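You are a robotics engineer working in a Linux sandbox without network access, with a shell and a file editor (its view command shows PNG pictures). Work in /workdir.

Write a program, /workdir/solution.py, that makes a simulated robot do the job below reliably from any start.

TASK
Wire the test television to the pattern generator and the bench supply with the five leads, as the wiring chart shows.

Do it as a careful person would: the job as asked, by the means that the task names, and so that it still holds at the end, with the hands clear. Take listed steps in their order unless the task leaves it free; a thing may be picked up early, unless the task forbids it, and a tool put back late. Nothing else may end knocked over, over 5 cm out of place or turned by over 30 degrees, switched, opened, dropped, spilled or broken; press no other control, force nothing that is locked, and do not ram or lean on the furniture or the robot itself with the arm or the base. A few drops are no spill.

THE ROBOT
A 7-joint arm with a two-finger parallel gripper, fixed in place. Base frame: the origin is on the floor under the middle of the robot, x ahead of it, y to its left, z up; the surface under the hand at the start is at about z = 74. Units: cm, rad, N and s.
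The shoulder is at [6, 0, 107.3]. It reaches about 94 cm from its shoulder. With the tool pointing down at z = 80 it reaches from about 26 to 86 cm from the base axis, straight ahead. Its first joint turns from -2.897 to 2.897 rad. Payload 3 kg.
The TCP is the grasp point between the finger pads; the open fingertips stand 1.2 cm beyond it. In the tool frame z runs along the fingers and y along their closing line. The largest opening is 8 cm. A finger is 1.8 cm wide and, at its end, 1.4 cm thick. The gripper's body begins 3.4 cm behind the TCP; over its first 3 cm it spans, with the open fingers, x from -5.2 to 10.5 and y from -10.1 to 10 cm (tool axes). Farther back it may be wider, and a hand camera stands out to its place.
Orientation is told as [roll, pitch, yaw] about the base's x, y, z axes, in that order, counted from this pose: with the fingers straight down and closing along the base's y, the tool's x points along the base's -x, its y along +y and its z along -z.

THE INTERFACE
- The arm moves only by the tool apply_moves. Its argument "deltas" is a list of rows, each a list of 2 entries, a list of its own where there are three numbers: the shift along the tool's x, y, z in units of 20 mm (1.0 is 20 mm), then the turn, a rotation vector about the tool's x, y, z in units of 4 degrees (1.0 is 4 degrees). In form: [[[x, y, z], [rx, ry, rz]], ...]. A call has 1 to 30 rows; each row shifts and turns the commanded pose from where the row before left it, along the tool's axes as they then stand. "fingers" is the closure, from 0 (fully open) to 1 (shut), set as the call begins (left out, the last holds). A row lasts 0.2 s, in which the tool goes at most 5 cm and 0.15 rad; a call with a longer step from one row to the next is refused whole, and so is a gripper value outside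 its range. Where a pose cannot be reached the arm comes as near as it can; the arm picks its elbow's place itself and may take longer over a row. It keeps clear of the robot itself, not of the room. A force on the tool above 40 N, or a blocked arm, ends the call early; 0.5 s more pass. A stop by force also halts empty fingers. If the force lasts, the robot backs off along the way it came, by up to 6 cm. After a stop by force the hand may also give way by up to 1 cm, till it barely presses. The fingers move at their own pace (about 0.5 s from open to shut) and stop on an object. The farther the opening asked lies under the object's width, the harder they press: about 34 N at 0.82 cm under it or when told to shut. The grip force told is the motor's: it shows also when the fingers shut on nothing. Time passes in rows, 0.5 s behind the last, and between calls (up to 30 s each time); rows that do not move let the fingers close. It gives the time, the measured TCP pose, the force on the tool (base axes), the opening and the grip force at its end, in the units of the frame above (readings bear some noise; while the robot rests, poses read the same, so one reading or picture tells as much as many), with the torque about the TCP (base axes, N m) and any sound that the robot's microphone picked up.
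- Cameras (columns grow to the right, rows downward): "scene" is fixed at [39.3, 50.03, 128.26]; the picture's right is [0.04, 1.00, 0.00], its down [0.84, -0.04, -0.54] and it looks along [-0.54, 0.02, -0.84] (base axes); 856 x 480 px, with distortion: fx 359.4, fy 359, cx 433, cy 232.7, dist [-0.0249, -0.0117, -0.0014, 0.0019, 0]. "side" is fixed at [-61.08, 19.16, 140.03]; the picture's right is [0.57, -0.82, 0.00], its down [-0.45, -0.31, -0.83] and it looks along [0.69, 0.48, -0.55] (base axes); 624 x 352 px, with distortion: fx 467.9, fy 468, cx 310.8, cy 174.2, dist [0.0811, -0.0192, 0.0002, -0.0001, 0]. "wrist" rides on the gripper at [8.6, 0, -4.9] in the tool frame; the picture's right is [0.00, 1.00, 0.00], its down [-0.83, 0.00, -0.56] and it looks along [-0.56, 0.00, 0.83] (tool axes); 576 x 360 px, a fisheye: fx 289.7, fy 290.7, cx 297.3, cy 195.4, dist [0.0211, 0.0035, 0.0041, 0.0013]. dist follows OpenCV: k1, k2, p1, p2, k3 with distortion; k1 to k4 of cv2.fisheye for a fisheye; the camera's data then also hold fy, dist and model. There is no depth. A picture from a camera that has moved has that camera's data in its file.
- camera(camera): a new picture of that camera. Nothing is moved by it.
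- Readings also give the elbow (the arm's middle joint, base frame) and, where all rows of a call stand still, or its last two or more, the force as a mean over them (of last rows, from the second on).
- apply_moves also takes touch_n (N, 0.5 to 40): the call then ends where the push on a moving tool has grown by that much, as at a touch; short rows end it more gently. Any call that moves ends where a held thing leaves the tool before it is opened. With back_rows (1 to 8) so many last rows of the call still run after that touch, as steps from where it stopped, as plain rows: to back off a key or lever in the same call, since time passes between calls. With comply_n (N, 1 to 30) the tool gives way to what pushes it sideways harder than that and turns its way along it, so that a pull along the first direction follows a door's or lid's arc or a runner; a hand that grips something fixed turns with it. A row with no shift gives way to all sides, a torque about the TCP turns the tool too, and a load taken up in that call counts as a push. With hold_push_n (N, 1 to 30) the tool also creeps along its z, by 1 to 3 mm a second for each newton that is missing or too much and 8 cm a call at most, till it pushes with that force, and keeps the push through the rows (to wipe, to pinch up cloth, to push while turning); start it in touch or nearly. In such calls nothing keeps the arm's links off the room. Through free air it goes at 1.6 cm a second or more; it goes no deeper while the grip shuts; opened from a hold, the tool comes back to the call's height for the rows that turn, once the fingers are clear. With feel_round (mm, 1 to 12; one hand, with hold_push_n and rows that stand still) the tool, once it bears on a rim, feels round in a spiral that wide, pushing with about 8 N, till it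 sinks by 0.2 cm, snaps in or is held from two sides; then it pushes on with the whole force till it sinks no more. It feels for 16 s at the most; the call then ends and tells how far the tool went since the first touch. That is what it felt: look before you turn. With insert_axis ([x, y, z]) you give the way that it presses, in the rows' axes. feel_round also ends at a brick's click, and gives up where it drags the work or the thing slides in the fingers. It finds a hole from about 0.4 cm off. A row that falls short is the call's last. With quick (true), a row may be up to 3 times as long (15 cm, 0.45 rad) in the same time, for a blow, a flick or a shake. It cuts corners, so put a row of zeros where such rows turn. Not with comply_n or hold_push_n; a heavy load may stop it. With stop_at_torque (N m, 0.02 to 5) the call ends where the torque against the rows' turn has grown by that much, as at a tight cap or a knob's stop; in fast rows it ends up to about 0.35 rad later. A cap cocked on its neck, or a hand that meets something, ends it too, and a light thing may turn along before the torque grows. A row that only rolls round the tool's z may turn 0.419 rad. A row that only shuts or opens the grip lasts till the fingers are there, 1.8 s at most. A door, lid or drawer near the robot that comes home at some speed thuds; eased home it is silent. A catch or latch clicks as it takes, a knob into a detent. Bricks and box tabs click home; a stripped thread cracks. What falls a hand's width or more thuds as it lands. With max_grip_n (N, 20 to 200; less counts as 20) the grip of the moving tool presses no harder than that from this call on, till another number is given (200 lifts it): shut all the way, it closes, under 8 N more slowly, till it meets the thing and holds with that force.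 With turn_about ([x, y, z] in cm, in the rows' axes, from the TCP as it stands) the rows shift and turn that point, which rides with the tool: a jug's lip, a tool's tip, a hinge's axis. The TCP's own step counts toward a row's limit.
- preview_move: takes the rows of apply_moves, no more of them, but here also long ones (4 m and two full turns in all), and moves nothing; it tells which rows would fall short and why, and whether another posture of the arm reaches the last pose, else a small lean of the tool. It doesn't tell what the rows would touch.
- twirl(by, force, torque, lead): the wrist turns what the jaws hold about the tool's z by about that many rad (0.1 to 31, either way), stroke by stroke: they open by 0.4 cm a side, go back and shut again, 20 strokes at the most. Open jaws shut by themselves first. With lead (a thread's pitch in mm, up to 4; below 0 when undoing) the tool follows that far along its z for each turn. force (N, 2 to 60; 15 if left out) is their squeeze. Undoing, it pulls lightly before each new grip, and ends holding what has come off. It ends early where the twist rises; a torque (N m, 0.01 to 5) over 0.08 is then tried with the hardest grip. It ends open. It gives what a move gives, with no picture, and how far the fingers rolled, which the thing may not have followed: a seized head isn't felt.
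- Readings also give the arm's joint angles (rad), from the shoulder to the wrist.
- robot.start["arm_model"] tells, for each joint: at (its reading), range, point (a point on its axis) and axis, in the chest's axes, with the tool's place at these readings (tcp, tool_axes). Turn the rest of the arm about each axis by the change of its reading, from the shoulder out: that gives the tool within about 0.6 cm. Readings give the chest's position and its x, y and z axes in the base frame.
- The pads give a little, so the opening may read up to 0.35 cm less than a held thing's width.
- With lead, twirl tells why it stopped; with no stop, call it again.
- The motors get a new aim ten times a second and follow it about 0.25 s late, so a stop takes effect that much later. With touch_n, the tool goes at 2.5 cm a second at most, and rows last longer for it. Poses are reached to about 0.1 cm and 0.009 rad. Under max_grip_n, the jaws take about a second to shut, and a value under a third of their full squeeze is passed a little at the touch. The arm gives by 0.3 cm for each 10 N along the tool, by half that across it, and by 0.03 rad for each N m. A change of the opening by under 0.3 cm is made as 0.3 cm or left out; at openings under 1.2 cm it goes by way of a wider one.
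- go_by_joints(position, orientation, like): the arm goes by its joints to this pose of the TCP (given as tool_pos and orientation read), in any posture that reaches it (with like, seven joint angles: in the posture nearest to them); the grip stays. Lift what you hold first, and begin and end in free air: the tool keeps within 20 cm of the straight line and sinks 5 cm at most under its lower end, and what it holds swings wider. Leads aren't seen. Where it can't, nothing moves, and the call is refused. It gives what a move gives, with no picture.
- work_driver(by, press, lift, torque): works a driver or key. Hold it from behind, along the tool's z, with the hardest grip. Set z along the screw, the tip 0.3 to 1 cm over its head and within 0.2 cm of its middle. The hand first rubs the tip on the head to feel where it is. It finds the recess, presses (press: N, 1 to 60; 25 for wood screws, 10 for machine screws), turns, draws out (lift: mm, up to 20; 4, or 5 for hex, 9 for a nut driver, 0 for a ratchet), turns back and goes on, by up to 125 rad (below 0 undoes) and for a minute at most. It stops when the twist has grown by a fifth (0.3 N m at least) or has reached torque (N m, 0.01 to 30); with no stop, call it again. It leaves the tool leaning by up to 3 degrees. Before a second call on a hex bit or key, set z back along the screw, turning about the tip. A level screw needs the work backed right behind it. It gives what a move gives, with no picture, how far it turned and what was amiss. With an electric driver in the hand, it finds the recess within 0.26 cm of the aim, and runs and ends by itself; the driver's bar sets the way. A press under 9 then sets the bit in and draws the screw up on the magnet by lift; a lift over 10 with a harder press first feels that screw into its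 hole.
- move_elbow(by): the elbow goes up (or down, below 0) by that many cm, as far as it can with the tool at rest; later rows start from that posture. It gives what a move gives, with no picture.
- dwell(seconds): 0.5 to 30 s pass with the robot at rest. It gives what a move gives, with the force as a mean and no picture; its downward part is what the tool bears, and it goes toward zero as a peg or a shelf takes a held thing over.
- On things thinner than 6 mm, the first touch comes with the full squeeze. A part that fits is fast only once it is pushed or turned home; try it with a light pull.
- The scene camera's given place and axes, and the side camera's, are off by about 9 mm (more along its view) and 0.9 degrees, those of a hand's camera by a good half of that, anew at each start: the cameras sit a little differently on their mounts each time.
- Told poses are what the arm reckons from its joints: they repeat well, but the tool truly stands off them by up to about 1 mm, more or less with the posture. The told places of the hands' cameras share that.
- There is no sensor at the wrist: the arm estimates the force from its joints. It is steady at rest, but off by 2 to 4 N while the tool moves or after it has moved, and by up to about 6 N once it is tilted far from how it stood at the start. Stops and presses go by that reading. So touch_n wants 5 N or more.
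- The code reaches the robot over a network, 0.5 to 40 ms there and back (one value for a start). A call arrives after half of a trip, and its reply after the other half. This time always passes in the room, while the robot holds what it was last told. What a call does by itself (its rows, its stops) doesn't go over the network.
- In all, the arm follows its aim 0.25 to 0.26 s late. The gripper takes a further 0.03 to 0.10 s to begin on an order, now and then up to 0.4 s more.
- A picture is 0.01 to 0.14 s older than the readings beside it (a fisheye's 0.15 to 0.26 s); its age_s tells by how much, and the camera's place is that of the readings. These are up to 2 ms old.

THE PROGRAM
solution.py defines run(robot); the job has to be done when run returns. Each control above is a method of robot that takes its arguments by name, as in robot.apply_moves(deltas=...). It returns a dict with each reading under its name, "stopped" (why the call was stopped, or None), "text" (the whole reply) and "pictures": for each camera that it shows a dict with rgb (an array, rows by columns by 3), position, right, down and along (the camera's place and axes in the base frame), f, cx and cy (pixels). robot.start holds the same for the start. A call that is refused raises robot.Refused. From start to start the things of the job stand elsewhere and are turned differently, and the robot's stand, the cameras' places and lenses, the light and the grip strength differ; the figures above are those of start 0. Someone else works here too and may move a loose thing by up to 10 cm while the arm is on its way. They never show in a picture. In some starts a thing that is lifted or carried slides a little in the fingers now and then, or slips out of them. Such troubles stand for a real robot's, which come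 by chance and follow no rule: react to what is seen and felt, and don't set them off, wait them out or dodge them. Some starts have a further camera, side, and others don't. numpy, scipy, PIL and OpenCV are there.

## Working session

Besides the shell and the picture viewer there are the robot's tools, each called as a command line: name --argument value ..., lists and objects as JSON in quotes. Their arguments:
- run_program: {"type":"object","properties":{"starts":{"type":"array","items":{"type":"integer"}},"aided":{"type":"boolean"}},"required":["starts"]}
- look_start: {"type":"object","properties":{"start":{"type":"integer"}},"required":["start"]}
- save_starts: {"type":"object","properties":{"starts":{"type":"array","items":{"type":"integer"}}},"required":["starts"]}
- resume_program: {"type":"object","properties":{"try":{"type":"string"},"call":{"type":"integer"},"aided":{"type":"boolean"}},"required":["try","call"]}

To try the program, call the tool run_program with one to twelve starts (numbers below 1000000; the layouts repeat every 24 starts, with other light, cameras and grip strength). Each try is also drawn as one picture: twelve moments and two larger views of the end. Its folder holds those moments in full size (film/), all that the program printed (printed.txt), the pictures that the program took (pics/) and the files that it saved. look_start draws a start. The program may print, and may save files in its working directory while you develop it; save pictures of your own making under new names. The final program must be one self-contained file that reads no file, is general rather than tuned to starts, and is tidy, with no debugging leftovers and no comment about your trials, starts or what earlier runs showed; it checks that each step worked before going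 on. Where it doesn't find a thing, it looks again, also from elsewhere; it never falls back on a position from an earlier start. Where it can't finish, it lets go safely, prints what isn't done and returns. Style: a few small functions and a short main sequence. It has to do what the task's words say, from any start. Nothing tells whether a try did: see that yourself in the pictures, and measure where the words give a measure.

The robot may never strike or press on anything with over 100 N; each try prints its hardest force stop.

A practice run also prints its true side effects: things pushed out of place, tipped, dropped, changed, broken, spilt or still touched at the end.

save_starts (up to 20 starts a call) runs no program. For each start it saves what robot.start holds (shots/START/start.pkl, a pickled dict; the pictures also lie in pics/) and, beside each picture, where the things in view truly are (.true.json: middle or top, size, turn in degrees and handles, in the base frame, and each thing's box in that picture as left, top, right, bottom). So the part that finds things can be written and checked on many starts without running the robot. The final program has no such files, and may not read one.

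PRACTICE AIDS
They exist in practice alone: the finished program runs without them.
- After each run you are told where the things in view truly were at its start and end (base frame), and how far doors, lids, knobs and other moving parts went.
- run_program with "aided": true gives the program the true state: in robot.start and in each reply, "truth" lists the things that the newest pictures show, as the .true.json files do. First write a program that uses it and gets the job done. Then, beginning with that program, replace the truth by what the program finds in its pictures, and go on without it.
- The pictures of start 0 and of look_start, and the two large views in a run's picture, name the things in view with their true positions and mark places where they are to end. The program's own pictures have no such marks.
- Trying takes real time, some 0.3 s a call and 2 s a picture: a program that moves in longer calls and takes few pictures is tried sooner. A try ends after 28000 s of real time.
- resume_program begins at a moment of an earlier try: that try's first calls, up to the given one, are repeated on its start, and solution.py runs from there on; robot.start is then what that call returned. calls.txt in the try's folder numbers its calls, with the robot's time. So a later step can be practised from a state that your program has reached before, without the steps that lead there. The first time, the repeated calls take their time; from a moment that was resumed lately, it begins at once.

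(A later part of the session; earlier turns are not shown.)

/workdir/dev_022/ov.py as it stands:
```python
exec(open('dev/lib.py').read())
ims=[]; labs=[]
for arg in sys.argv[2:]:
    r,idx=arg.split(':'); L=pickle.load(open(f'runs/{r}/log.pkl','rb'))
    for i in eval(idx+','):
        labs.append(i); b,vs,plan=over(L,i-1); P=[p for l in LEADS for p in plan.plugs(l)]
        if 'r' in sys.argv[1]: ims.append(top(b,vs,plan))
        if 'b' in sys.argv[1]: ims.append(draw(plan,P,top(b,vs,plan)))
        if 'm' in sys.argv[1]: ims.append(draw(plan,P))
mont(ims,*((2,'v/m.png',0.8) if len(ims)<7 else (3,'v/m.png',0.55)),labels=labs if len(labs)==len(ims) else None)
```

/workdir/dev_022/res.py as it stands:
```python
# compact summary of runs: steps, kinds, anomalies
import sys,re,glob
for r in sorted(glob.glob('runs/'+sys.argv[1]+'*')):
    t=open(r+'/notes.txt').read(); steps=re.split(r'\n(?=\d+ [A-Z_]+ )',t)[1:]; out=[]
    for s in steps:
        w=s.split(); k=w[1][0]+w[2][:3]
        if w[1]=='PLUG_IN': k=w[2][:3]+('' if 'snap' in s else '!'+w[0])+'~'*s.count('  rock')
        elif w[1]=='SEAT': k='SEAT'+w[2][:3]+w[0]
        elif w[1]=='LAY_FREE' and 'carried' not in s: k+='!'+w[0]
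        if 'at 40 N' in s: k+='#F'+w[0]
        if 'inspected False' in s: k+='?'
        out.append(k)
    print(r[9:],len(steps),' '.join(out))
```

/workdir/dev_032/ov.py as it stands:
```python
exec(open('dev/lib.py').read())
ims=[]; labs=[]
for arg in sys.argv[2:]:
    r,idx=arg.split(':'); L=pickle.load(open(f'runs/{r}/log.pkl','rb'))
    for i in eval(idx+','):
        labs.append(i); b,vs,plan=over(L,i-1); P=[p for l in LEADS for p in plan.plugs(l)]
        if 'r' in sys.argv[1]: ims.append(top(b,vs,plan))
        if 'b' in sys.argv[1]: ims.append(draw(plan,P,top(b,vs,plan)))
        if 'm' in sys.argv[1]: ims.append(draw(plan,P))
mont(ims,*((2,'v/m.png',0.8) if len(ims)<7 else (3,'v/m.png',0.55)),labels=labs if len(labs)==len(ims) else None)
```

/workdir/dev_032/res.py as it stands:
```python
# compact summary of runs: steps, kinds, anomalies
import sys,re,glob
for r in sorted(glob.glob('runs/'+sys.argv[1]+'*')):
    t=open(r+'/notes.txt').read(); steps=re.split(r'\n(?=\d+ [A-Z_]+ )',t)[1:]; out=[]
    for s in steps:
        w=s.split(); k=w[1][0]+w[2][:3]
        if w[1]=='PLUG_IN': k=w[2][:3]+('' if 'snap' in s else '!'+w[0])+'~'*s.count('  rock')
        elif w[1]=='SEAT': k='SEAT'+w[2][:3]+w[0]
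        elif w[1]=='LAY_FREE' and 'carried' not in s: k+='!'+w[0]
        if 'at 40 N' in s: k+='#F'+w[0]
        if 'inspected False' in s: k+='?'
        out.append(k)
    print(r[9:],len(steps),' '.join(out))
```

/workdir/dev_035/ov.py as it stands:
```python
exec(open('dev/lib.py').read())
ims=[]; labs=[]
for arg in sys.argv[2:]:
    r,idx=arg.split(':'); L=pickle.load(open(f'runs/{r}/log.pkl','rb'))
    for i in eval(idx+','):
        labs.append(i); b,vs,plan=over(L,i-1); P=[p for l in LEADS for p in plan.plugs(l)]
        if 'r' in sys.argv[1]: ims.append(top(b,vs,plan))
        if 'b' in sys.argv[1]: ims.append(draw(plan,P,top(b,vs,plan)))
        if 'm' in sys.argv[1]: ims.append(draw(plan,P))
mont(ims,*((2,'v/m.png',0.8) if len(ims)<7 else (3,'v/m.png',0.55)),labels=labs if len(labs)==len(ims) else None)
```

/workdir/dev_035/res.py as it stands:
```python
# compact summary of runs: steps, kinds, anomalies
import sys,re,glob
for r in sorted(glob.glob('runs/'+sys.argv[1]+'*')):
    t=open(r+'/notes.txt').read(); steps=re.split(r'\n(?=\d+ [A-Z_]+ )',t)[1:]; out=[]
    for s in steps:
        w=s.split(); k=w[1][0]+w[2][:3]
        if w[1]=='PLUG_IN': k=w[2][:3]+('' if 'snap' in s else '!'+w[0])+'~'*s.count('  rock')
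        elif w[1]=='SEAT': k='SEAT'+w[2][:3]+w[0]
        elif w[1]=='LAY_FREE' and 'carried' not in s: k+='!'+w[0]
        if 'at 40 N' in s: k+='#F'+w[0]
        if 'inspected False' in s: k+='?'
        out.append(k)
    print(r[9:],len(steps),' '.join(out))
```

run_program --starts '[132,133,134,135,136,137,138,139,140,141,142,143]'

```text
start 132: the program ran to its end; ended at 586 s after 358 calls; force stops 0; side effects: none; picture: runs/036_start132/film.png
truly, at the start (base frame, cm): blue power lead middle [58.6, -4.7, 74.3]; blue power plug middle [56.0, 20.7, 74.6], turned 6.0 degrees; blue power plug middle [61.5, -30.0, 74.6], turned -174.0 degrees; black digital lead middle [67.7, -2.7, 74.3]; black digital plug middle [66.9, 22.7, 74.6], turned 2.0 degrees; black digital plug middle [68.5, -28.2, 74.6], turned -178.0 degrees; yellow video lead middle [50.5, -1.2, 74.3]; yellow video plug middle [49.5, 24.3, 74.6], turned 14.0 degrees; yellow video plug middle [51.6, -26.7, 74.6], turned -169.0 degrees; white audio lead middle [65.6, -16.7, 74.3]; white audio plug middle [64.0, 8.9, 74.6], turned 4.0 degrees; white audio plug middle [67.4, -42.3, 74.6], turned -176.0 degrees; red audio lead middle [49.8, -3.6, 74.4]; red audio plug middle [46.1, 21.3, 74.6], turned -2.0 degrees; red audio plug middle [55.7, -28.4, 74.6], turned -170.0 degrees
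truly, at the end (base frame, cm): blue power lead middle [61.0, -1.0, 76.0]; blue power plug middle [71.7, 14.4, 78.5], turned -91.0 degrees; blue power plug middle [71.7, -16.4, 78.5], turned -90.0 degrees; black digital lead middle [63.0, -6.9, 75.9]; black digital plug middle [71.6, 7.0, 78.5], turned -90.0 degrees; black digital plug middle [71.6, -23.7, 78.6], turned -90.0 degrees; yellow video lead middle [60.0, -13.5, 76.1]; yellow video plug middle [71.9, -0.5, 78.5], turned -90.0 degrees; yellow video plug middle [71.9, -27.5, 78.5], turned -90.0 degrees; white audio lead middle [60.7, -17.1, 76.0]; white audio plug middle [71.9, -4.2, 78.5], turned 90.0 degrees; white audio plug middle [71.9, -31.2, 78.5], turned 90.0 degrees; red audio lead middle [60.2, -20.9, 75.9]; red audio plug middle [71.9, -7.9, 78.5], turned -90.0 degrees; red audio plug middle [71.9, -34.9, 78.5], turned -90.0 degrees
steps 16

start 133: the program ran to its end; ended at 1077 s after 639 calls; force stops 1, the hardest at 42 N; side effects: none; picture: runs/036_start133/film.png
truly, at the start (base frame, cm): blue power lead middle [50.3, 41.7, 74.3]; blue power plug middle [31.9, 59.4, 74.6], turned 46.0 degrees; blue power plug middle [68.7, 24.2, 74.6], turned -134.0 degrees; black digital lead middle [52.9, 47.0, 74.3]; black digital plug middle [33.7, 63.7, 74.6], turned 49.0 degrees; black digital plug middle [72.1, 30.3, 74.6], turned -131.0 degrees; yellow video lead middle [37.3, 39.9, 74.3]; yellow video plug middle [17.4, 56.2, 74.6], turned 51.0 degrees; yellow video plug middle [57.0, 23.5, 74.6], turned -131.0 degrees; white audio lead middle [63.1, 45.0, 74.3]; white audio plug middle [44.5, 62.7, 74.6], turned 47.0 degrees; white audio plug middle [81.9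, 27.4, 74.6], turned -133.0 degrees; red audio lead middle [45.4, 37.5, 74.3]; red audio plug middle [28.0, 56.4, 74.6], turned 43.0 degrees; red audio plug middle [63.0, 18.7, 74.6], turned -138.0 degrees
truly, at the end (base frame, cm): blue power lead middle [44.8, 48.7, 75.6]; blue power plug middle [40.5, 67.9, 78.4], turned -44.0 degrees; blue power plug middle [62.3, 46.2, 78.5], turned -45.0 degrees; black digital lead middle [48.8, 45.8, 75.7]; black digital plug middle [45.8, 62.6, 78.5], turned -45.0 degrees; black digital plug middle [67.5, 40.9, 78.5], turned -45.0 degrees; yellow video lead middle [51.3, 42.2, 76.2]; yellow video plug middle [51.2, 57.6, 78.5], turned -45.0 degrees; yellow video plug middle [70.3, 38.5, 78.5], turned -46.0 degrees; white audio lead middle [57.1, 39.2, 77.1]; white audio plug middle [72.9, 35.9, 78.5], turned 134.0 degrees; white audio plug middle [53.8, 54.9, 78.5], turned 136.0 degrees; red audio lead middle [58.8, 33.7, 76.1]; red audio plug middle [56.4, 52.3, 78.5], turned -45.0 degrees; red audio plug middle [75.5, 33.2, 78.5], turned -45.0 degrees
steps 26

start 134: the program ran to its end; ended at 647 s after 406 calls; force stops 0; side effects: none; picture: runs/036_start134/film.png
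truly, at the start (base frame, cm): blue power lead middle [60.5, -7.4, 74.3]; blue power plug middle [59.5, 18.1, 74.6], turned 3.0 degrees; blue power plug middle [61.8, -32.8, 74.6], turned -177.0 degrees; black digital lead middle [67.5, -8.8, 74.3]; black digital plug middle [66.7, 16.6, 74.6], turned 2.0 degrees; black digital plug middle [68.3, -34.3, 74.6], turned -178.0 degrees; yellow video lead middle [52.0, -3.7, 74.3]; yellow video plug middle [50.1, 21.9, 74.6], turned 4.0 degrees; yellow video plug middle [53.8, -29.3, 74.6], turned -176.0 degrees; white audio lead middle [64.2, -18.2, 74.3]; white audio plug middle [64.3, 7.5, 74.6], turned 0.0 degrees; white audio plug middle [64.3, -43.9, 74.6], turned -180.0 degrees; red audio lead middle [51.1, -13.0, 74.3]; red audio plug middle [48.8, 12.6, 74.6], turned 5.0 degrees; red audio plug middle [53.7, -38.5, 74.6], turned -175.0 degrees; white spacer middle [54.7, 23.1, 74.6], turned 90.0 degrees
truly, at the end (base frame, cm): blue power lead middle [61.9, -7.5, 75.7]; blue power plug middle [71.7, 9.4, 78.5], turned -90.0 degrees; blue power plug middle [71.7, -21.4, 78.5], turned -90.0 degrees; black digital lead middle [61.3, -12.2, 76.3]; black digital plug middle [71.6, 1.9, 78.5], turned -90.0 degrees; black digital plug middle [71.6, -28.8, 78.5], turned -90.0 degrees; yellow video lead middle [61.4, -16.3, 76.2]; yellow video plug middle [71.9, -5.5, 78.5], turned -90.0 degrees; yellow video plug middle [71.9, -32.5, 78.5], turned -90.0 degrees; white audio lead middle [60.9, -21.4, 75.8]; white audio plug middle [71.9, -9.2, 78.5], turned -90.0 degrees; white audio plug middle [71.9, -36.2, 78.5], turned -90.0 degrees; red audio lead middle [61.0, -24.0, 76.1]; red audio plug middle [71.9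, -12.9, 78.5], turned -90.0 degrees; red audio plug middle [71.9, -39.9, 78.5], turned -90.0 degrees
steps 20

start 135: the program ran to its end; ended at 590 s after 367 calls; force stops 0; side effects: none; picture: runs/036_start135/film.png
truly, at the start (base frame, cm): blue power lead middle [58.4, -11.7, 74.3]; blue power plug middle [58.1, 13.8, 74.6], turned 1.0 degrees; blue power plug middle [59.0, -37.1, 74.6], turned -179.0 degrees; black digital lead middle [67.7, -17.5, 74.3]; black digital plug middle [68.1, 7.9, 74.6], turned -1.0 degrees; black digital plug middle [67.3, -43.0, 74.6], turned 179.0 degrees; yellow video lead middle [48.0, -12.0, 74.3]; yellow video plug middle [45.4, 13.5, 74.6], turned 6.0 degrees; yellow video plug middle [50.5, -37.6, 74.6], turned -174.0 degrees; white audio lead middle [63.4, -17.0, 74.3]; white audio plug middle [63.3, 8.7, 74.6], turned 0.0 degrees; white audio plug middle [63.7, -42.7, 74.6], turned -180.0 degrees; red audio lead middle [55.1, -20.0, 74.3]; red audio plug middle [56.6, 5.7, 74.6], turned -3.0 degrees; red audio plug middle [53.8, -45.7, 74.6], turned 177.0 degrees; white spacer middle [54.7, 23.1, 74.6], turned 90.0 degrees
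truly, at the end (base frame, cm): blue power lead middle [61.0, -6.3, 76.1]; blue power plug middle [71.7, 9.4, 78.6], turned -90.0 degrees; blue power plug middle [71.7, -21.4, 78.5], turned -90.0 degrees; black digital lead middle [60.9, -14.0, 75.9]; black digital plug middle [71.6, 1.9, 78.5], turned -90.0 degrees; black digital plug middle [71.7, -28.8, 78.5], turned -90.0 degrees; yellow video lead middle [60.0, -18.8, 76.0]; yellow video plug middle [71.9, -5.5, 78.5], turned -90.0 degrees; yellow video plug middle [71.9, -32.5, 78.5], turned -90.0 degrees; white audio lead middle [60.5, -23.2, 75.9]; white audio plug middle [71.9, -9.2, 78.5], turned -90.0 degrees; white audio plug middle [71.9, -36.2, 78.5], turned -90.0 degrees; red audio lead middle [60.1, -26.3, 76.1]; red audio plug middle [71.9, -12.9, 78.5], turned -90.0 degrees; red audio plug middle [71.9, -39.9, 78.5], turned -90.0 degrees
steps 17

start 136: the program ran to its end; ended at 647 s after 407 calls; force stops 0; side effects: none; picture: runs/036_start136/film.png
truly, at the start (base frame, cm): blue power lead middle [59.9, -8.6, 74.3]; blue power plug middle [59.7, 16.9, 74.6], turned 1.0 degrees; blue power plug middle [60.4, -34.0, 74.6], turned -179.0 degrees; black digital lead middle [66.5, -5.0, 74.3]; black digital plug middle [66.2, 20.5, 74.6], turned 1.0 degrees; black digital plug middle [66.9, -30.4, 74.6], turned -179.0 degrees; yellow video lead middle [48.3, -5.9, 74.3]; yellow video plug middle [47.4, 19.8, 74.6], turned 2.0 degrees; yellow video plug middle [49.2, -31.5, 74.6], turned -178.0 degrees; white audio lead middle [70.4, -20.9, 74.3]; white audio plug middle [70.0, 4.8, 74.6], turned 1.0 degrees; white audio plug middle [71.1, -46.6, 74.6], turned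 -179.0 degrees; red audio lead middle [54.7, -11.9, 74.3]; red audio plug middle [54.0, 13.8, 74.6], turned 2.0 degrees; red audio plug middle [55.6, -37.6, 74.6], turned -178.0 degrees; white spacer middle [54.7, 28.1, 74.6], turned 90.0 degrees
truly, at the end (base frame, cm): blue power lead middle [61.2, -1.9, 76.1]; blue power plug middle [71.7, 14.3, 78.5], turned -90.0 degrees; blue power plug middle [71.7, -16.4, 78.5], turned -90.0 degrees; black digital lead middle [60.9, -8.6, 75.9]; black digital plug middle [71.6, 6.9, 78.6], turned -90.0 degrees; black digital plug middle [71.6, -23.8, 78.5], turned -90.0 degrees; yellow video lead middle [60.2, -15.3, 75.8]; yellow video plug middle [71.9, -0.5, 78.5], turned -90.0 degrees; yellow video plug middle [71.9, -27.5, 78.5], turned -89.0 degrees; white audio lead middle [61.1, -18.1, 75.7]; white audio plug middle [71.9, -4.2, 78.5], turned -90.0 degrees; white audio plug middle [71.9, -31.2, 78.5], turned -90.0 degrees; red audio lead middle [60.4, -20.2, 76.2]; red audio plug middle [71.9, -7.9, 78.5], turned -90.0 degrees; red audio plug middle [71.9, -34.9, 78.5], turned -90.0 degrees
steps 20

start 137: the program ran to its end; ended at 585 s after 338 calls; force stops 0; side effects: none; picture: runs/036_start137/film.png
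truly, at the start (base frame, cm): blue power lead middle [60.6, -7.9, 74.3]; blue power plug middle [60.3, 17.5, 74.6], turned 1.0 degrees; blue power plug middle [61.1, -33.4, 74.6], turned -179.0 degrees; black digital lead middle [68.3, -14.1, 74.3]; black digital plug middle [69.0, 11.3, 74.6], turned -1.0 degrees; black digital plug middle [67.6, -39.5, 74.6], turned 179.0 degrees; yellow video lead middle [50.9, -13.7, 74.3]; yellow video plug middle [52.8, 11.9, 74.6], turned -4.0 degrees; yellow video plug middle [49.0, -39.3, 74.6], turned 176.0 degrees; white audio lead middle [70.1, -24.6, 74.3]; white audio plug middle [69.9, 1.1, 74.6], turned 2.0 degrees; white audio plug middle [70.5, -50.3, 74.6], turned -179.0 degrees; red audio lead middle [56.1, -18.1, 74.3]; red audio plug middle [57.3, 7.6, 74.6], turned -2.0 degrees; red audio plug middle [55.2, -43.7, 74.6], turned 178.0 degrees
truly, at the end (base frame, cm): blue power lead middle [61.0, -6.3, 76.0]; blue power plug middle [71.7, 9.3, 78.5], turned -89.0 degrees; blue power plug middle [71.7, -21.4, 78.5], turned -89.0 degrees; black digital lead middle [61.5, -14.4, 76.0]; black digital plug middle [71.6, 1.9, 78.6], turned -90.0 degrees; black digital plug middle [71.6, -28.8, 78.5], turned -90.0 degrees; yellow video lead middle [60.3, -18.6, 76.0]; yellow video plug middle [71.9, -5.5, 78.5], turned -90.0 degrees; yellow video plug middle [71.9, -32.5, 78.5], turned -90.0 degrees; white audio lead middle [61.0, -22.9, 75.9]; white audio plug middle [71.9, -9.1, 78.5], turned -91.0 degrees; white audio plug middle [71.9, -36.2, 78.5], turned -90.0 degrees; red audio lead middle [60.3, -25.8, 76.2]; red audio plug middle [71.9, -12.9, 78.5], turned -90.0 degrees; red audio plug middle [71.9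, -39.9, 78.5], turned -90.0 degrees
steps 15

start 138: the program ran to its end; ended at 706 s after 438 calls; force stops 0; side effects: none; picture: runs/036_start138/film.png
truly, at the start (base frame, cm): blue power lead middle [61.1, -16.0, 74.3]; blue power plug middle [61.8, 9.4, 74.6], turned -1.0 degrees; blue power plug middle [60.6, -41.5, 74.6], turned 179.0 degrees; black digital lead middle [67.0, -12.9, 74.3]; black digital plug middle [66.8, 12.6, 74.6], turned 1.0 degrees; black digital plug middle [67.3, -38.3, 74.6], turned -179.0 degrees; yellow video lead middle [51.1, -15.6, 74.3]; yellow video plug middle [50.9, 9.9, 74.7], turned 0.0 degrees; yellow video plug middle [48.8, -40.6, 74.7], turned -173.0 degrees; white audio lead middle [64.2, -23.2, 74.3]; white audio plug middle [64.3, 2.5, 74.6], turned 0.0 degrees; white audio plug middle [64.3, -48.9, 74.6], turned -180.0 degrees; red audio lead middle [50.2, -20.1, 74.4]; red audio plug middle [42.4, 4.2, 74.6], turned 15.0 degrees; red audio plug middle [56.2, -44.9, 74.6], turned -171.0 degrees
truly, at the end (base frame, cm): blue power lead middle [60.9, -11.4, 75.9]; blue power plug middle [71.7, 4.4, 78.5], turned -90.0 degrees; blue power plug middle [71.7, -26.3, 78.5], turned -91.0 degrees; black digital lead middle [60.9, -17.9, 76.0]; black digital plug middle [71.6, -3.1, 78.5], turned -90.0 degrees; black digital plug middle [71.6, -33.7, 78.6], turned -90.0 degrees; yellow video lead middle [60.0, -23.4, 76.2]; yellow video plug middle [71.9, -10.5, 78.5], turned -90.0 degrees; yellow video plug middle [71.9, -37.5, 78.5], turned -90.0 degrees; white audio lead middle [60.2, -27.4, 75.9]; white audio plug middle [71.9, -14.2, 78.5], turned -90.0 degrees; white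 audio plug middle [71.9, -41.2, 78.5], turned -90.0 degrees; red audio lead middle [60.1, -30.7, 75.9]; red audio plug middle [71.9, -17.9, 78.5], turned -90.0 degrees; red audio plug middle [71.9, -44.9, 78.5], turned -90.0 degrees
steps 22

start 139: the program ran to its end; ended at 677 s after 432 calls; force stops 0; side effects: none; picture: runs/036_start139/film.png
truly, at the start (base frame, cm): blue power lead middle [52.2, 40.3, 74.3]; blue power plug middle [33.5, 57.7, 74.6], turned 47.0 degrees; blue power plug middle [71.0, 23.2, 74.6], turned -133.0 degrees; black digital lead middle [58.3, 44.4, 74.3]; black digital plug middle [41.2, 63.2, 74.6], turned 42.0 degrees; black digital plug middle [75.4, 25.5, 74.6], turned -138.0 degrees; yellow video lead middle [45.7, 29.1, 74.3]; yellow video plug middle [25.5, 45.0, 74.6], turned 52.0 degrees; yellow video plug middle [65.9, 13.2, 74.6], turned -128.0 degrees; white audio lead middle [65.7, 32.7, 74.3]; white audio plug middle [48.6, 51.9, 74.6], turned 42.0 degrees; white audio plug middle [83.0, 13.7, 74.6], turned -138.0 degrees; red audio lead middle [52.7, 33.1, 74.3]; red audio plug middle [33.4, 50.1, 74.6], turned 49.0 degrees; red audio plug middle [72.2, 16.4, 74.6], turned -131.0 degrees
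truly, at the end (base frame, cm): blue power lead middle [50.8, 42.4, 76.2]; blue power plug middle [47.6, 60.8, 78.5], turned -45.0 degrees; blue power plug middle [69.3, 39.1, 78.5], turned -45.0 degrees; black digital lead middle [57.5, 36.2, 76.0]; black digital plug middle [52.9, 55.5, 78.5], turned -44.0 degrees; black digital plug middle [74.6, 33.8, 78.5], turned -45.0 degrees; yellow video lead middle [60.0, 33.0, 76.1]; yellow video plug middle [58.3, 50.5, 78.5], turned -45.0 degrees; yellow video plug middle [77.3, 31.3, 78.5], turned -45.0 degrees; white audio lead middle [61.0, 31.7, 76.1]; white audio plug middle [60.9, 47.9, 78.5], turned -45.0 degrees; white audio plug middle [80.0, 28.8, 78.5], turned -45.0 degrees; red audio lead middle [63.3, 30.1, 76.5]; red audio plug middle [63.5, 45.3, 78.5], turned -45.0 degrees; red audio plug middle [82.6, 26.2, 78.5], turned -46.0 degrees
steps 19

start 140: the program ran to its end; ended at 831 s after 477 calls; force stops 0; side effects: none; picture: runs/036_start140/film.png
truly, at the start (base frame, cm): blue power lead middle [61.6, -0.5, 74.3]; blue power plug middle [62.5, 25.0, 74.6], turned -2.0 degrees; blue power plug middle [61.0, -25.9, 74.6], turned 178.0 degrees; black digital lead middle [68.3, -2.7, 74.3]; black digital plug middle [67.8, 22.8, 74.6], turned 1.0 degrees; black digital plug middle [68.8, -28.1, 74.6], turned -179.0 degrees; yellow video lead middle [47.9, 6.1, 74.3]; yellow video plug middle [45.2, 31.6, 74.6], turned 6.0 degrees; yellow video plug middle [50.5, -19.5, 74.6], turned -174.0 degrees; white audio lead middle [64.2, -8.2, 74.3]; white audio plug middle [64.3, 17.5, 74.6], turned 0.0 degrees; white audio plug middle [64.3, -33.9, 74.6], turned 180.0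 degrees; red audio lead middle [51.8, -3.3, 74.3]; red audio plug middle [48.2, 22.2, 74.6], turned 8.0 degrees; red audio plug middle [55.7, -28.7, 74.6], turned -172.0 degrees; white spacer middle [54.7, 33.1, 74.6], turned 90.0 degrees
truly, at the end (base frame, cm): blue power lead middle [61.4, 2.4, 76.1]; blue power plug middle [71.7, 19.3, 78.5], turned -90.0 degrees; blue power plug middle [71.6, -11.4, 78.6], turned -91.0 degrees; black digital lead middle [61.0, -3.5, 76.2]; black digital plug middle [71.6, 11.9, 78.5], turned -91.0 degrees; black digital plug middle [71.6, -18.8, 78.6], turned -90.0 degrees; yellow video lead middle [60.3, -10.5, 76.2]; yellow video plug middle [71.9, 4.5, 78.5], turned -90.0 degrees; yellow video plug middle [71.9, -22.5, 78.5], turned -90.0 degrees; white audio lead middle [61.6, -10.9, 75.9]; white audio plug middle [71.9, 0.8, 78.5], turned -90.0 degrees; white audio plug middle [71.9, -26.2, 78.5], turned -90.0 degrees; red audio lead middle [61.5, -12.8, 76.3]; red audio plug middle [71.9, -2.9, 78.5], turned -90.0 degrees; red audio plug middle [71.9, -29.9, 78.5], turned -90.0 degrees
steps 24

start 141: the program ran to its end; ended at 566 s after 342 calls; force stops 0; side effects: none; picture: runs/036_start141/film.png
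truly, at the start (base frame, cm): blue power lead middle [56.1, 36.3, 74.3]; blue power plug middle [38.6, 54.8, 74.6], turned 44.0 degrees; blue power plug middle [73.8, 18.0, 74.6], turned -136.0 degrees; black digital lead middle [53.7, 50.0, 74.3]; black digital plug middle [34.6, 66.7, 74.6], turned 47.0 degrees; black digital plug middle [73.2, 33.5, 74.7], turned -134.0 degrees; yellow video lead middle [41.3, 36.9, 74.3]; yellow video plug middle [23.9, 55.8, 74.6], turned 43.0 degrees; yellow video plug middle [58.7, 18.0, 74.6], turned -137.0 degrees; white audio lead middle [66.9, 37.9, 74.3]; white audio plug middle [49.8, 57.0, 74.6], turned 42.0 degrees; white audio plug middle [84.2, 18.8, 74.6], turned -138.0 degrees; red audio lead middle [46.1, 40.0, 74.3]; red audio plug middle [27.8, 58.0, 74.6], turned 46.0 degrees; red audio plug middle [64.6, 22.2, 74.6], turned -134.0 degrees
truly, at the end (base frame, cm): blue power lead middle [50.3, 44.6, 76.0]; blue power plug middle [44.1, 64.3, 78.5], turned -43.0 degrees; blue power plug middle [65.8, 42.6, 78.5], turned -45.0 degrees; black digital lead middle [52.2, 42.4, 75.9]; black digital plug middle [49.3, 59.1, 78.6], turned -46.0 degrees; black digital plug middle [71.0, 37.4, 78.5], turned -45.0 degrees; yellow video lead middle [55.3, 37.6, 76.0]; yellow video plug middle [54.7, 54.0, 78.5], turned -45.0 degrees; yellow video plug middle [73.8, 34.9, 78.5], turned -45.0 degrees; white audio lead middle [57.9, 34.9, 75.8]; white audio plug middle [57.3, 51.4, 78.5], turned -45.0 degrees; white audio plug middle [76.4, 32.3, 78.5], turned -45.0 degrees; red audio lead middle [60.4, 32.1, 75.9]; red audio plug middle [60.0, 48.8, 78.5], turned -45.0 degrees; red audio plug middle [79.1, 29.7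, 78.5], turned -45.0 degrees
steps 16

start 142: the program ran to its end; ended at 821 s after 482 calls; force stops 0; side effects: none; picture: runs/036_start142/film.png
truly, at the start (base frame, cm): blue power lead middle [59.6, -5.6, 74.4]; blue power plug middle [57.8, 19.6, 74.6], turned 1.0 degrees; blue power plug middle [68.5, -27.6, 75.3], turned -132.0 degrees; black digital lead middle [67.0, -6.5, 74.3]; black digital plug middle [65.0, 18.8, 74.6], turned 5.0 degrees; black digital plug middle [69.1, -31.9, 74.7], turned -176.0 degrees; yellow video lead middle [48.0, -8.0, 74.3]; yellow video plug middle [46.1, 17.6, 74.6], turned 4.0 degrees; yellow video plug middle [49.9, -33.6, 74.6], turned -176.0 degrees; white audio lead middle [65.7, -18.9, 74.3]; white audio plug middle [63.4, 6.7, 74.6], turned 5.0 degrees; white audio plug middle [68.3, -44.5, 74.6], turned -175.0 degrees; red audio lead middle [58.1, -15.4, 74.4]; red audio plug middle [56.2, 9.9, 74.6], turned -2.0 degrees; red audio plug middle [59.5, -40.7, 74.6], turned -177.0 degrees; white spacer middle [54.7, 28.1, 74.6], turned 90.0 degrees
truly, at the end (base frame, cm): blue power lead middle [61.9, -3.8, 76.3]; blue power plug middle [71.7, 14.3, 78.5], turned -89.0 degrees; blue power plug middle [71.7, -16.4, 78.5], turned -91.0 degrees; black digital lead middle [61.2, -7.9, 76.0]; black digital plug middle [71.6, 6.9, 78.5], turned -90.0 degrees; black digital plug middle [71.6, -23.8, 78.6], turned -90.0 degrees; yellow video lead middle [60.0, -13.6, 76.0]; yellow video plug middle [71.9, -0.5, 78.5], turned -90.0 degrees; yellow video plug middle [71.9, -27.5, 78.5], turned -89.0 degrees; white audio lead middle [61.0, -18.9, 75.7]; white audio plug middle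 [71.9, -4.2, 78.5], turned -90.0 degrees; white audio plug middle [71.9, -31.2, 78.5], turned -90.0 degrees; red audio lead middle [61.9, -17.7, 75.8]; red audio plug middle [71.9, -7.9, 78.5], turned -91.0 degrees; red audio plug middle [71.9, -34.9, 78.5], turned -90.0 degrees
steps 23

start 143: the program ran to its end; ended at 565 s after 356 calls; force stops 0; side effects: none; picture: runs/036_start143/film.png
truly, at the start (base frame, cm): blue power lead middle [52.5, 40.4, 74.3]; blue power plug middle [35.1, 59.0, 74.6], turned 43.0 degrees; blue power plug middle [70.1, 22.0, 74.6], turned -137.0 degrees; black digital lead middle [63.6, 41.3, 74.3]; black digital plug middle [44.0, 57.6, 74.6], turned 50.0 degrees; black digital plug middle [83.1, 25.0, 74.6], turned -130.0 degrees; yellow video lead middle [46.9, 31.8, 74.3]; yellow video plug middle [33.3, 53.7, 74.6], turned 31.0 degrees; yellow video plug middle [60.3, 9.9, 74.6], turned -147.0 degrees; white audio lead middle [64.6, 33.7, 74.3]; white audio plug middle [45.5, 51.0, 74.6], turned 48.0 degrees; white audio plug middle [83.8, 16.7, 74.6], turned -132.0 degrees; red audio lead middle [46.0, 29.9, 74.4]; red audio plug middle [28.0, 48.1, 74.6], turned 44.0 degrees; red audio plug middle [64.6, 12.2, 74.6], turned -136.0 degrees; white spacer middle [25.9, 58.5, 74.6], turned 135.0 degrees
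truly, at the end (base frame, cm): blue power lead middle [52.5, 41.3, 76.3]; blue power plug middle [47.6, 60.8, 78.5], turned -44.0 degrees; blue power plug middle [69.4, 39.1, 78.5], turned -45.0 degrees; black digital lead middle [57.9, 36.3, 75.8]; black digital plug middle [52.9, 55.5, 78.5], turned -45.0 degrees; black digital plug middle [74.6, 33.8, 78.5], turned -45.0 degrees; yellow video lead middle [60.6, 31.9, 75.8]; yellow video plug middle [58.3, 50.5, 78.5], turned -45.0 degrees; yellow video plug middle [77.4, 31.4, 78.5], turned -45.0 degrees; white audio lead middle [62.0, 31.3, 76.0]; white audio plug middle [60.9, 47.9, 78.5], turned 134.0 degrees; white audio plug middle [80.0, 28.8, 78.5], turned 135.0 degrees; red audio lead middle [63.3, 30.1, 76.4]; red audio plug middle [63.5, 45.3, 78.5], turned -45.0 degrees; red audio plug middle [82.6, 26.2, 78.5], turned -45.0 degrees
steps 15
```

```bash
cd /workdir; python dev/res.py 036 | cut -c1-220; python dev/ov.py r 036_start133:$(grep -E "^[0-9]+ [A-Z]" runs/036_start133/notes.txt | grep -v SEAT | awk '{print $1}' | sed -n '1p;5p;8p;11p;14p;16,22p' | paste -sd,)
```

```text
start132 16 Rbla Rwhi Rwhi Lblu Rbla red whi yel bla blu blu Lwhi bla red whi yel
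start133 26 Lblu Rbla Lbla Lred Rwhi Rwhi red bla yel whi red blu Lblu whi!53~ Lblu yel Lbla Ured Lwhi blu SEATblu99? red Lwhi whi~ bla whi
start134 20 Rwhi Rbla Lblu Rbla Lred Lbla Rwhi Lwhi Rbla whi blu yel red bla Lbla yel bla blu whi red
start135 17 Rwhi Lwhi Rbla Rbla Lblu Lwhi Rbla blu whi whi bla yel red yel red bla blu
start136 20 Rbla Rbla Rwhi Lblu Rbla Rbla Lblu Rwhi blu yel bla whi red yel whi red bla SEATbla69? blu SEATbla81?
start137 15 Rbla Rbla Rwhi Lwhi Rwhi yel red blu yel whi~ bla red whi~ bla blu
start138 22 Rwhi Rbla Lblu Rbla whi red yel bla blu Lwhi blu Rbla bla whi red yel SEATyel67 SEATwhi67 SEATred67? SEATbla71? SEATwhi75? SEATblu79?
start139 19 Rwhi Rbla Rbla Lred Lred Lblu Rbla yel red blu whi Lblu bla yel blu Lwhi bla red whi
start140 24 Rwhi Lblu Rbla Rwhi Rbla Lwhi Rbla red yel whi bla yel blu Lblu Lbla Lred Rbla Rbla Lred Lwhi whi blu red bla
start141 16 Rbla Rwhi Rbla Rwhi red Lwhi yel bla yel blu red whi Lbla whi bla blu
start142 23 Rbla Rwhi Rbla Lblu red Rwhi Rblu Rblu Lred Rblu Lbla blu~ whi blu yel Lwhi SEATblu61? bla whi~ red yel bla SEATbla93?
start143 15 Rwhi Rbla Lblu Rbla red yel whi bla Lwhi blu whi yel red bla blu
```

View /workdir/v/m.png

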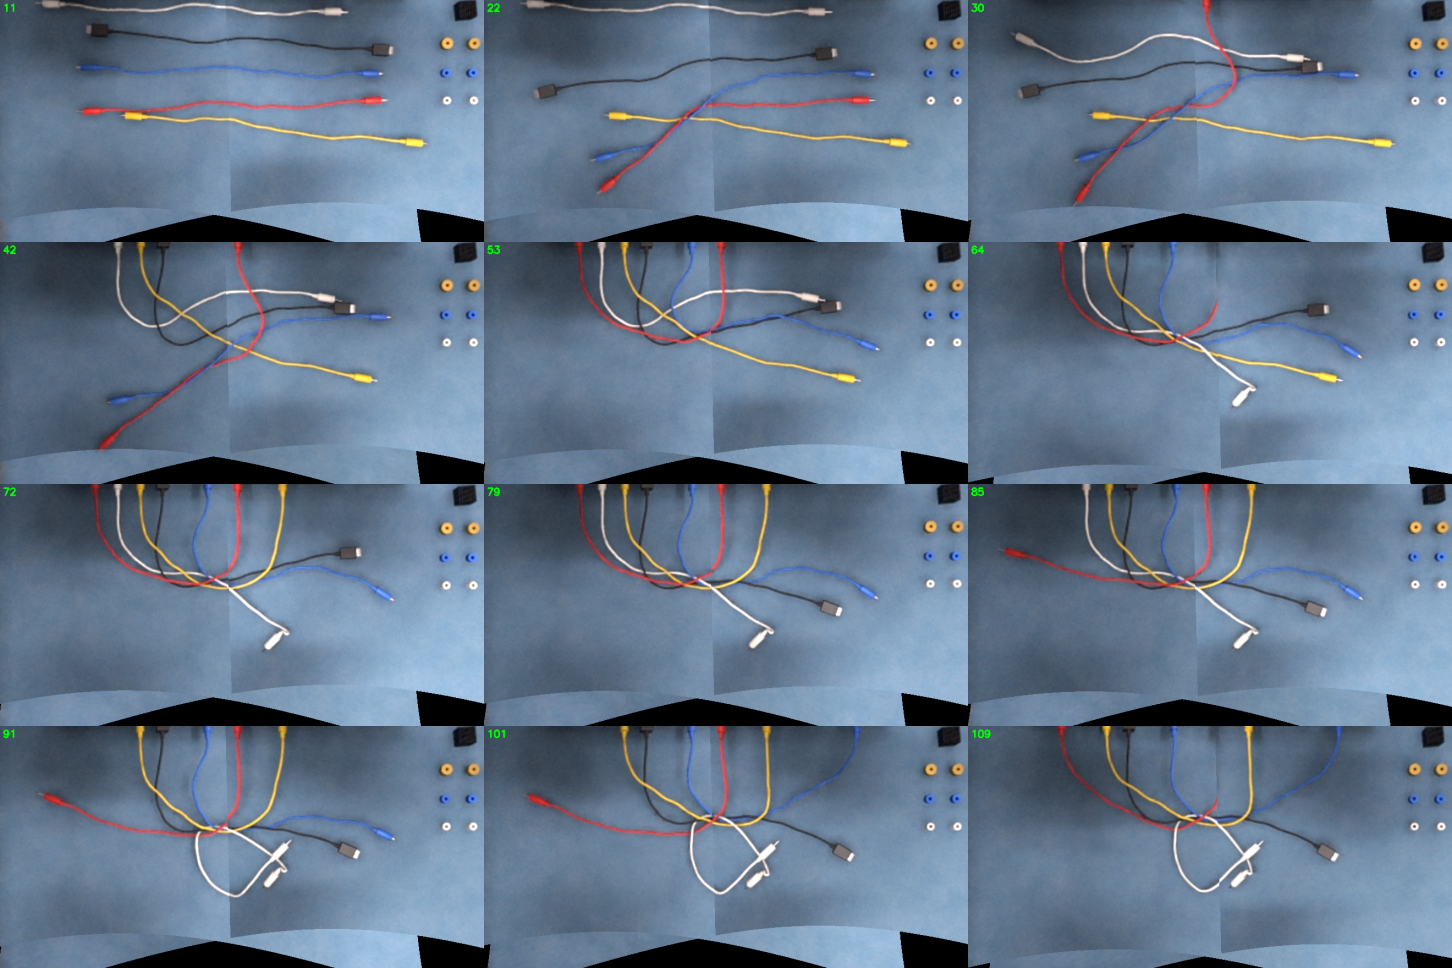

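```bash
cd /workdir && ls && wc -l dev/*.py
```

```text
dev
dev_014
dev_016
dev_022
dev_032
dev_035
pics
runs
shots
solution.py
start0
v
     5 dev/_res.py
    38 dev/base.py
    27 dev/cam.py
    10 dev/ch.py
   339 dev/core.py
   282 dev/core_old.py
    24 dev/dbg.py
    16 dev/e1.py
    24 dev/e10.py
    22 dev/e11.py
    29 dev/e12.py
    29 dev/e2.py
    19 dev/e3.py
    37 dev/e4.py
    25 dev/e4lib.py
    41 dev/e5.py
    17 dev/e6.py
    18 dev/e7.py
    13 dev/e8.py
     6 dev/e8b.py
    10 dev/e9.py
    24 dev/ev.py
     5 dev/final.py
    11 dev/ins.py
   305 dev/job.py
   353 dev/job_009.py
    32 dev/lib.py
    16 dev/mont.py
    10 dev/ov.py
     7 dev/pic.py
     9 dev/pitch.py
   287 dev/plan.py
    10 dev/pre.py
    13 dev/res.py
   175 dev/see.py
     1 dev/skew.py
     5 dev/sub.py
    18 dev/t1.py
    10 dev/t10.py
     8 dev/t11.py
    13 dev/t12.py
    29 dev/t13.py
    24 dev/t14.py
    16 dev/t15.py
    36 dev/t16.py
    14 dev/t16a.py
    12 dev/t17.py
    21 dev/t18.py
    17 dev/t19.py
    19 dev/t2.py
     5 dev/t3.py
    55 dev/t4.py
    21 dev/t5.py
    15 dev/t6.py
    25 dev/t7.py
    25 dev/t8.py
    16 dev/t9.py
  2693 total
```

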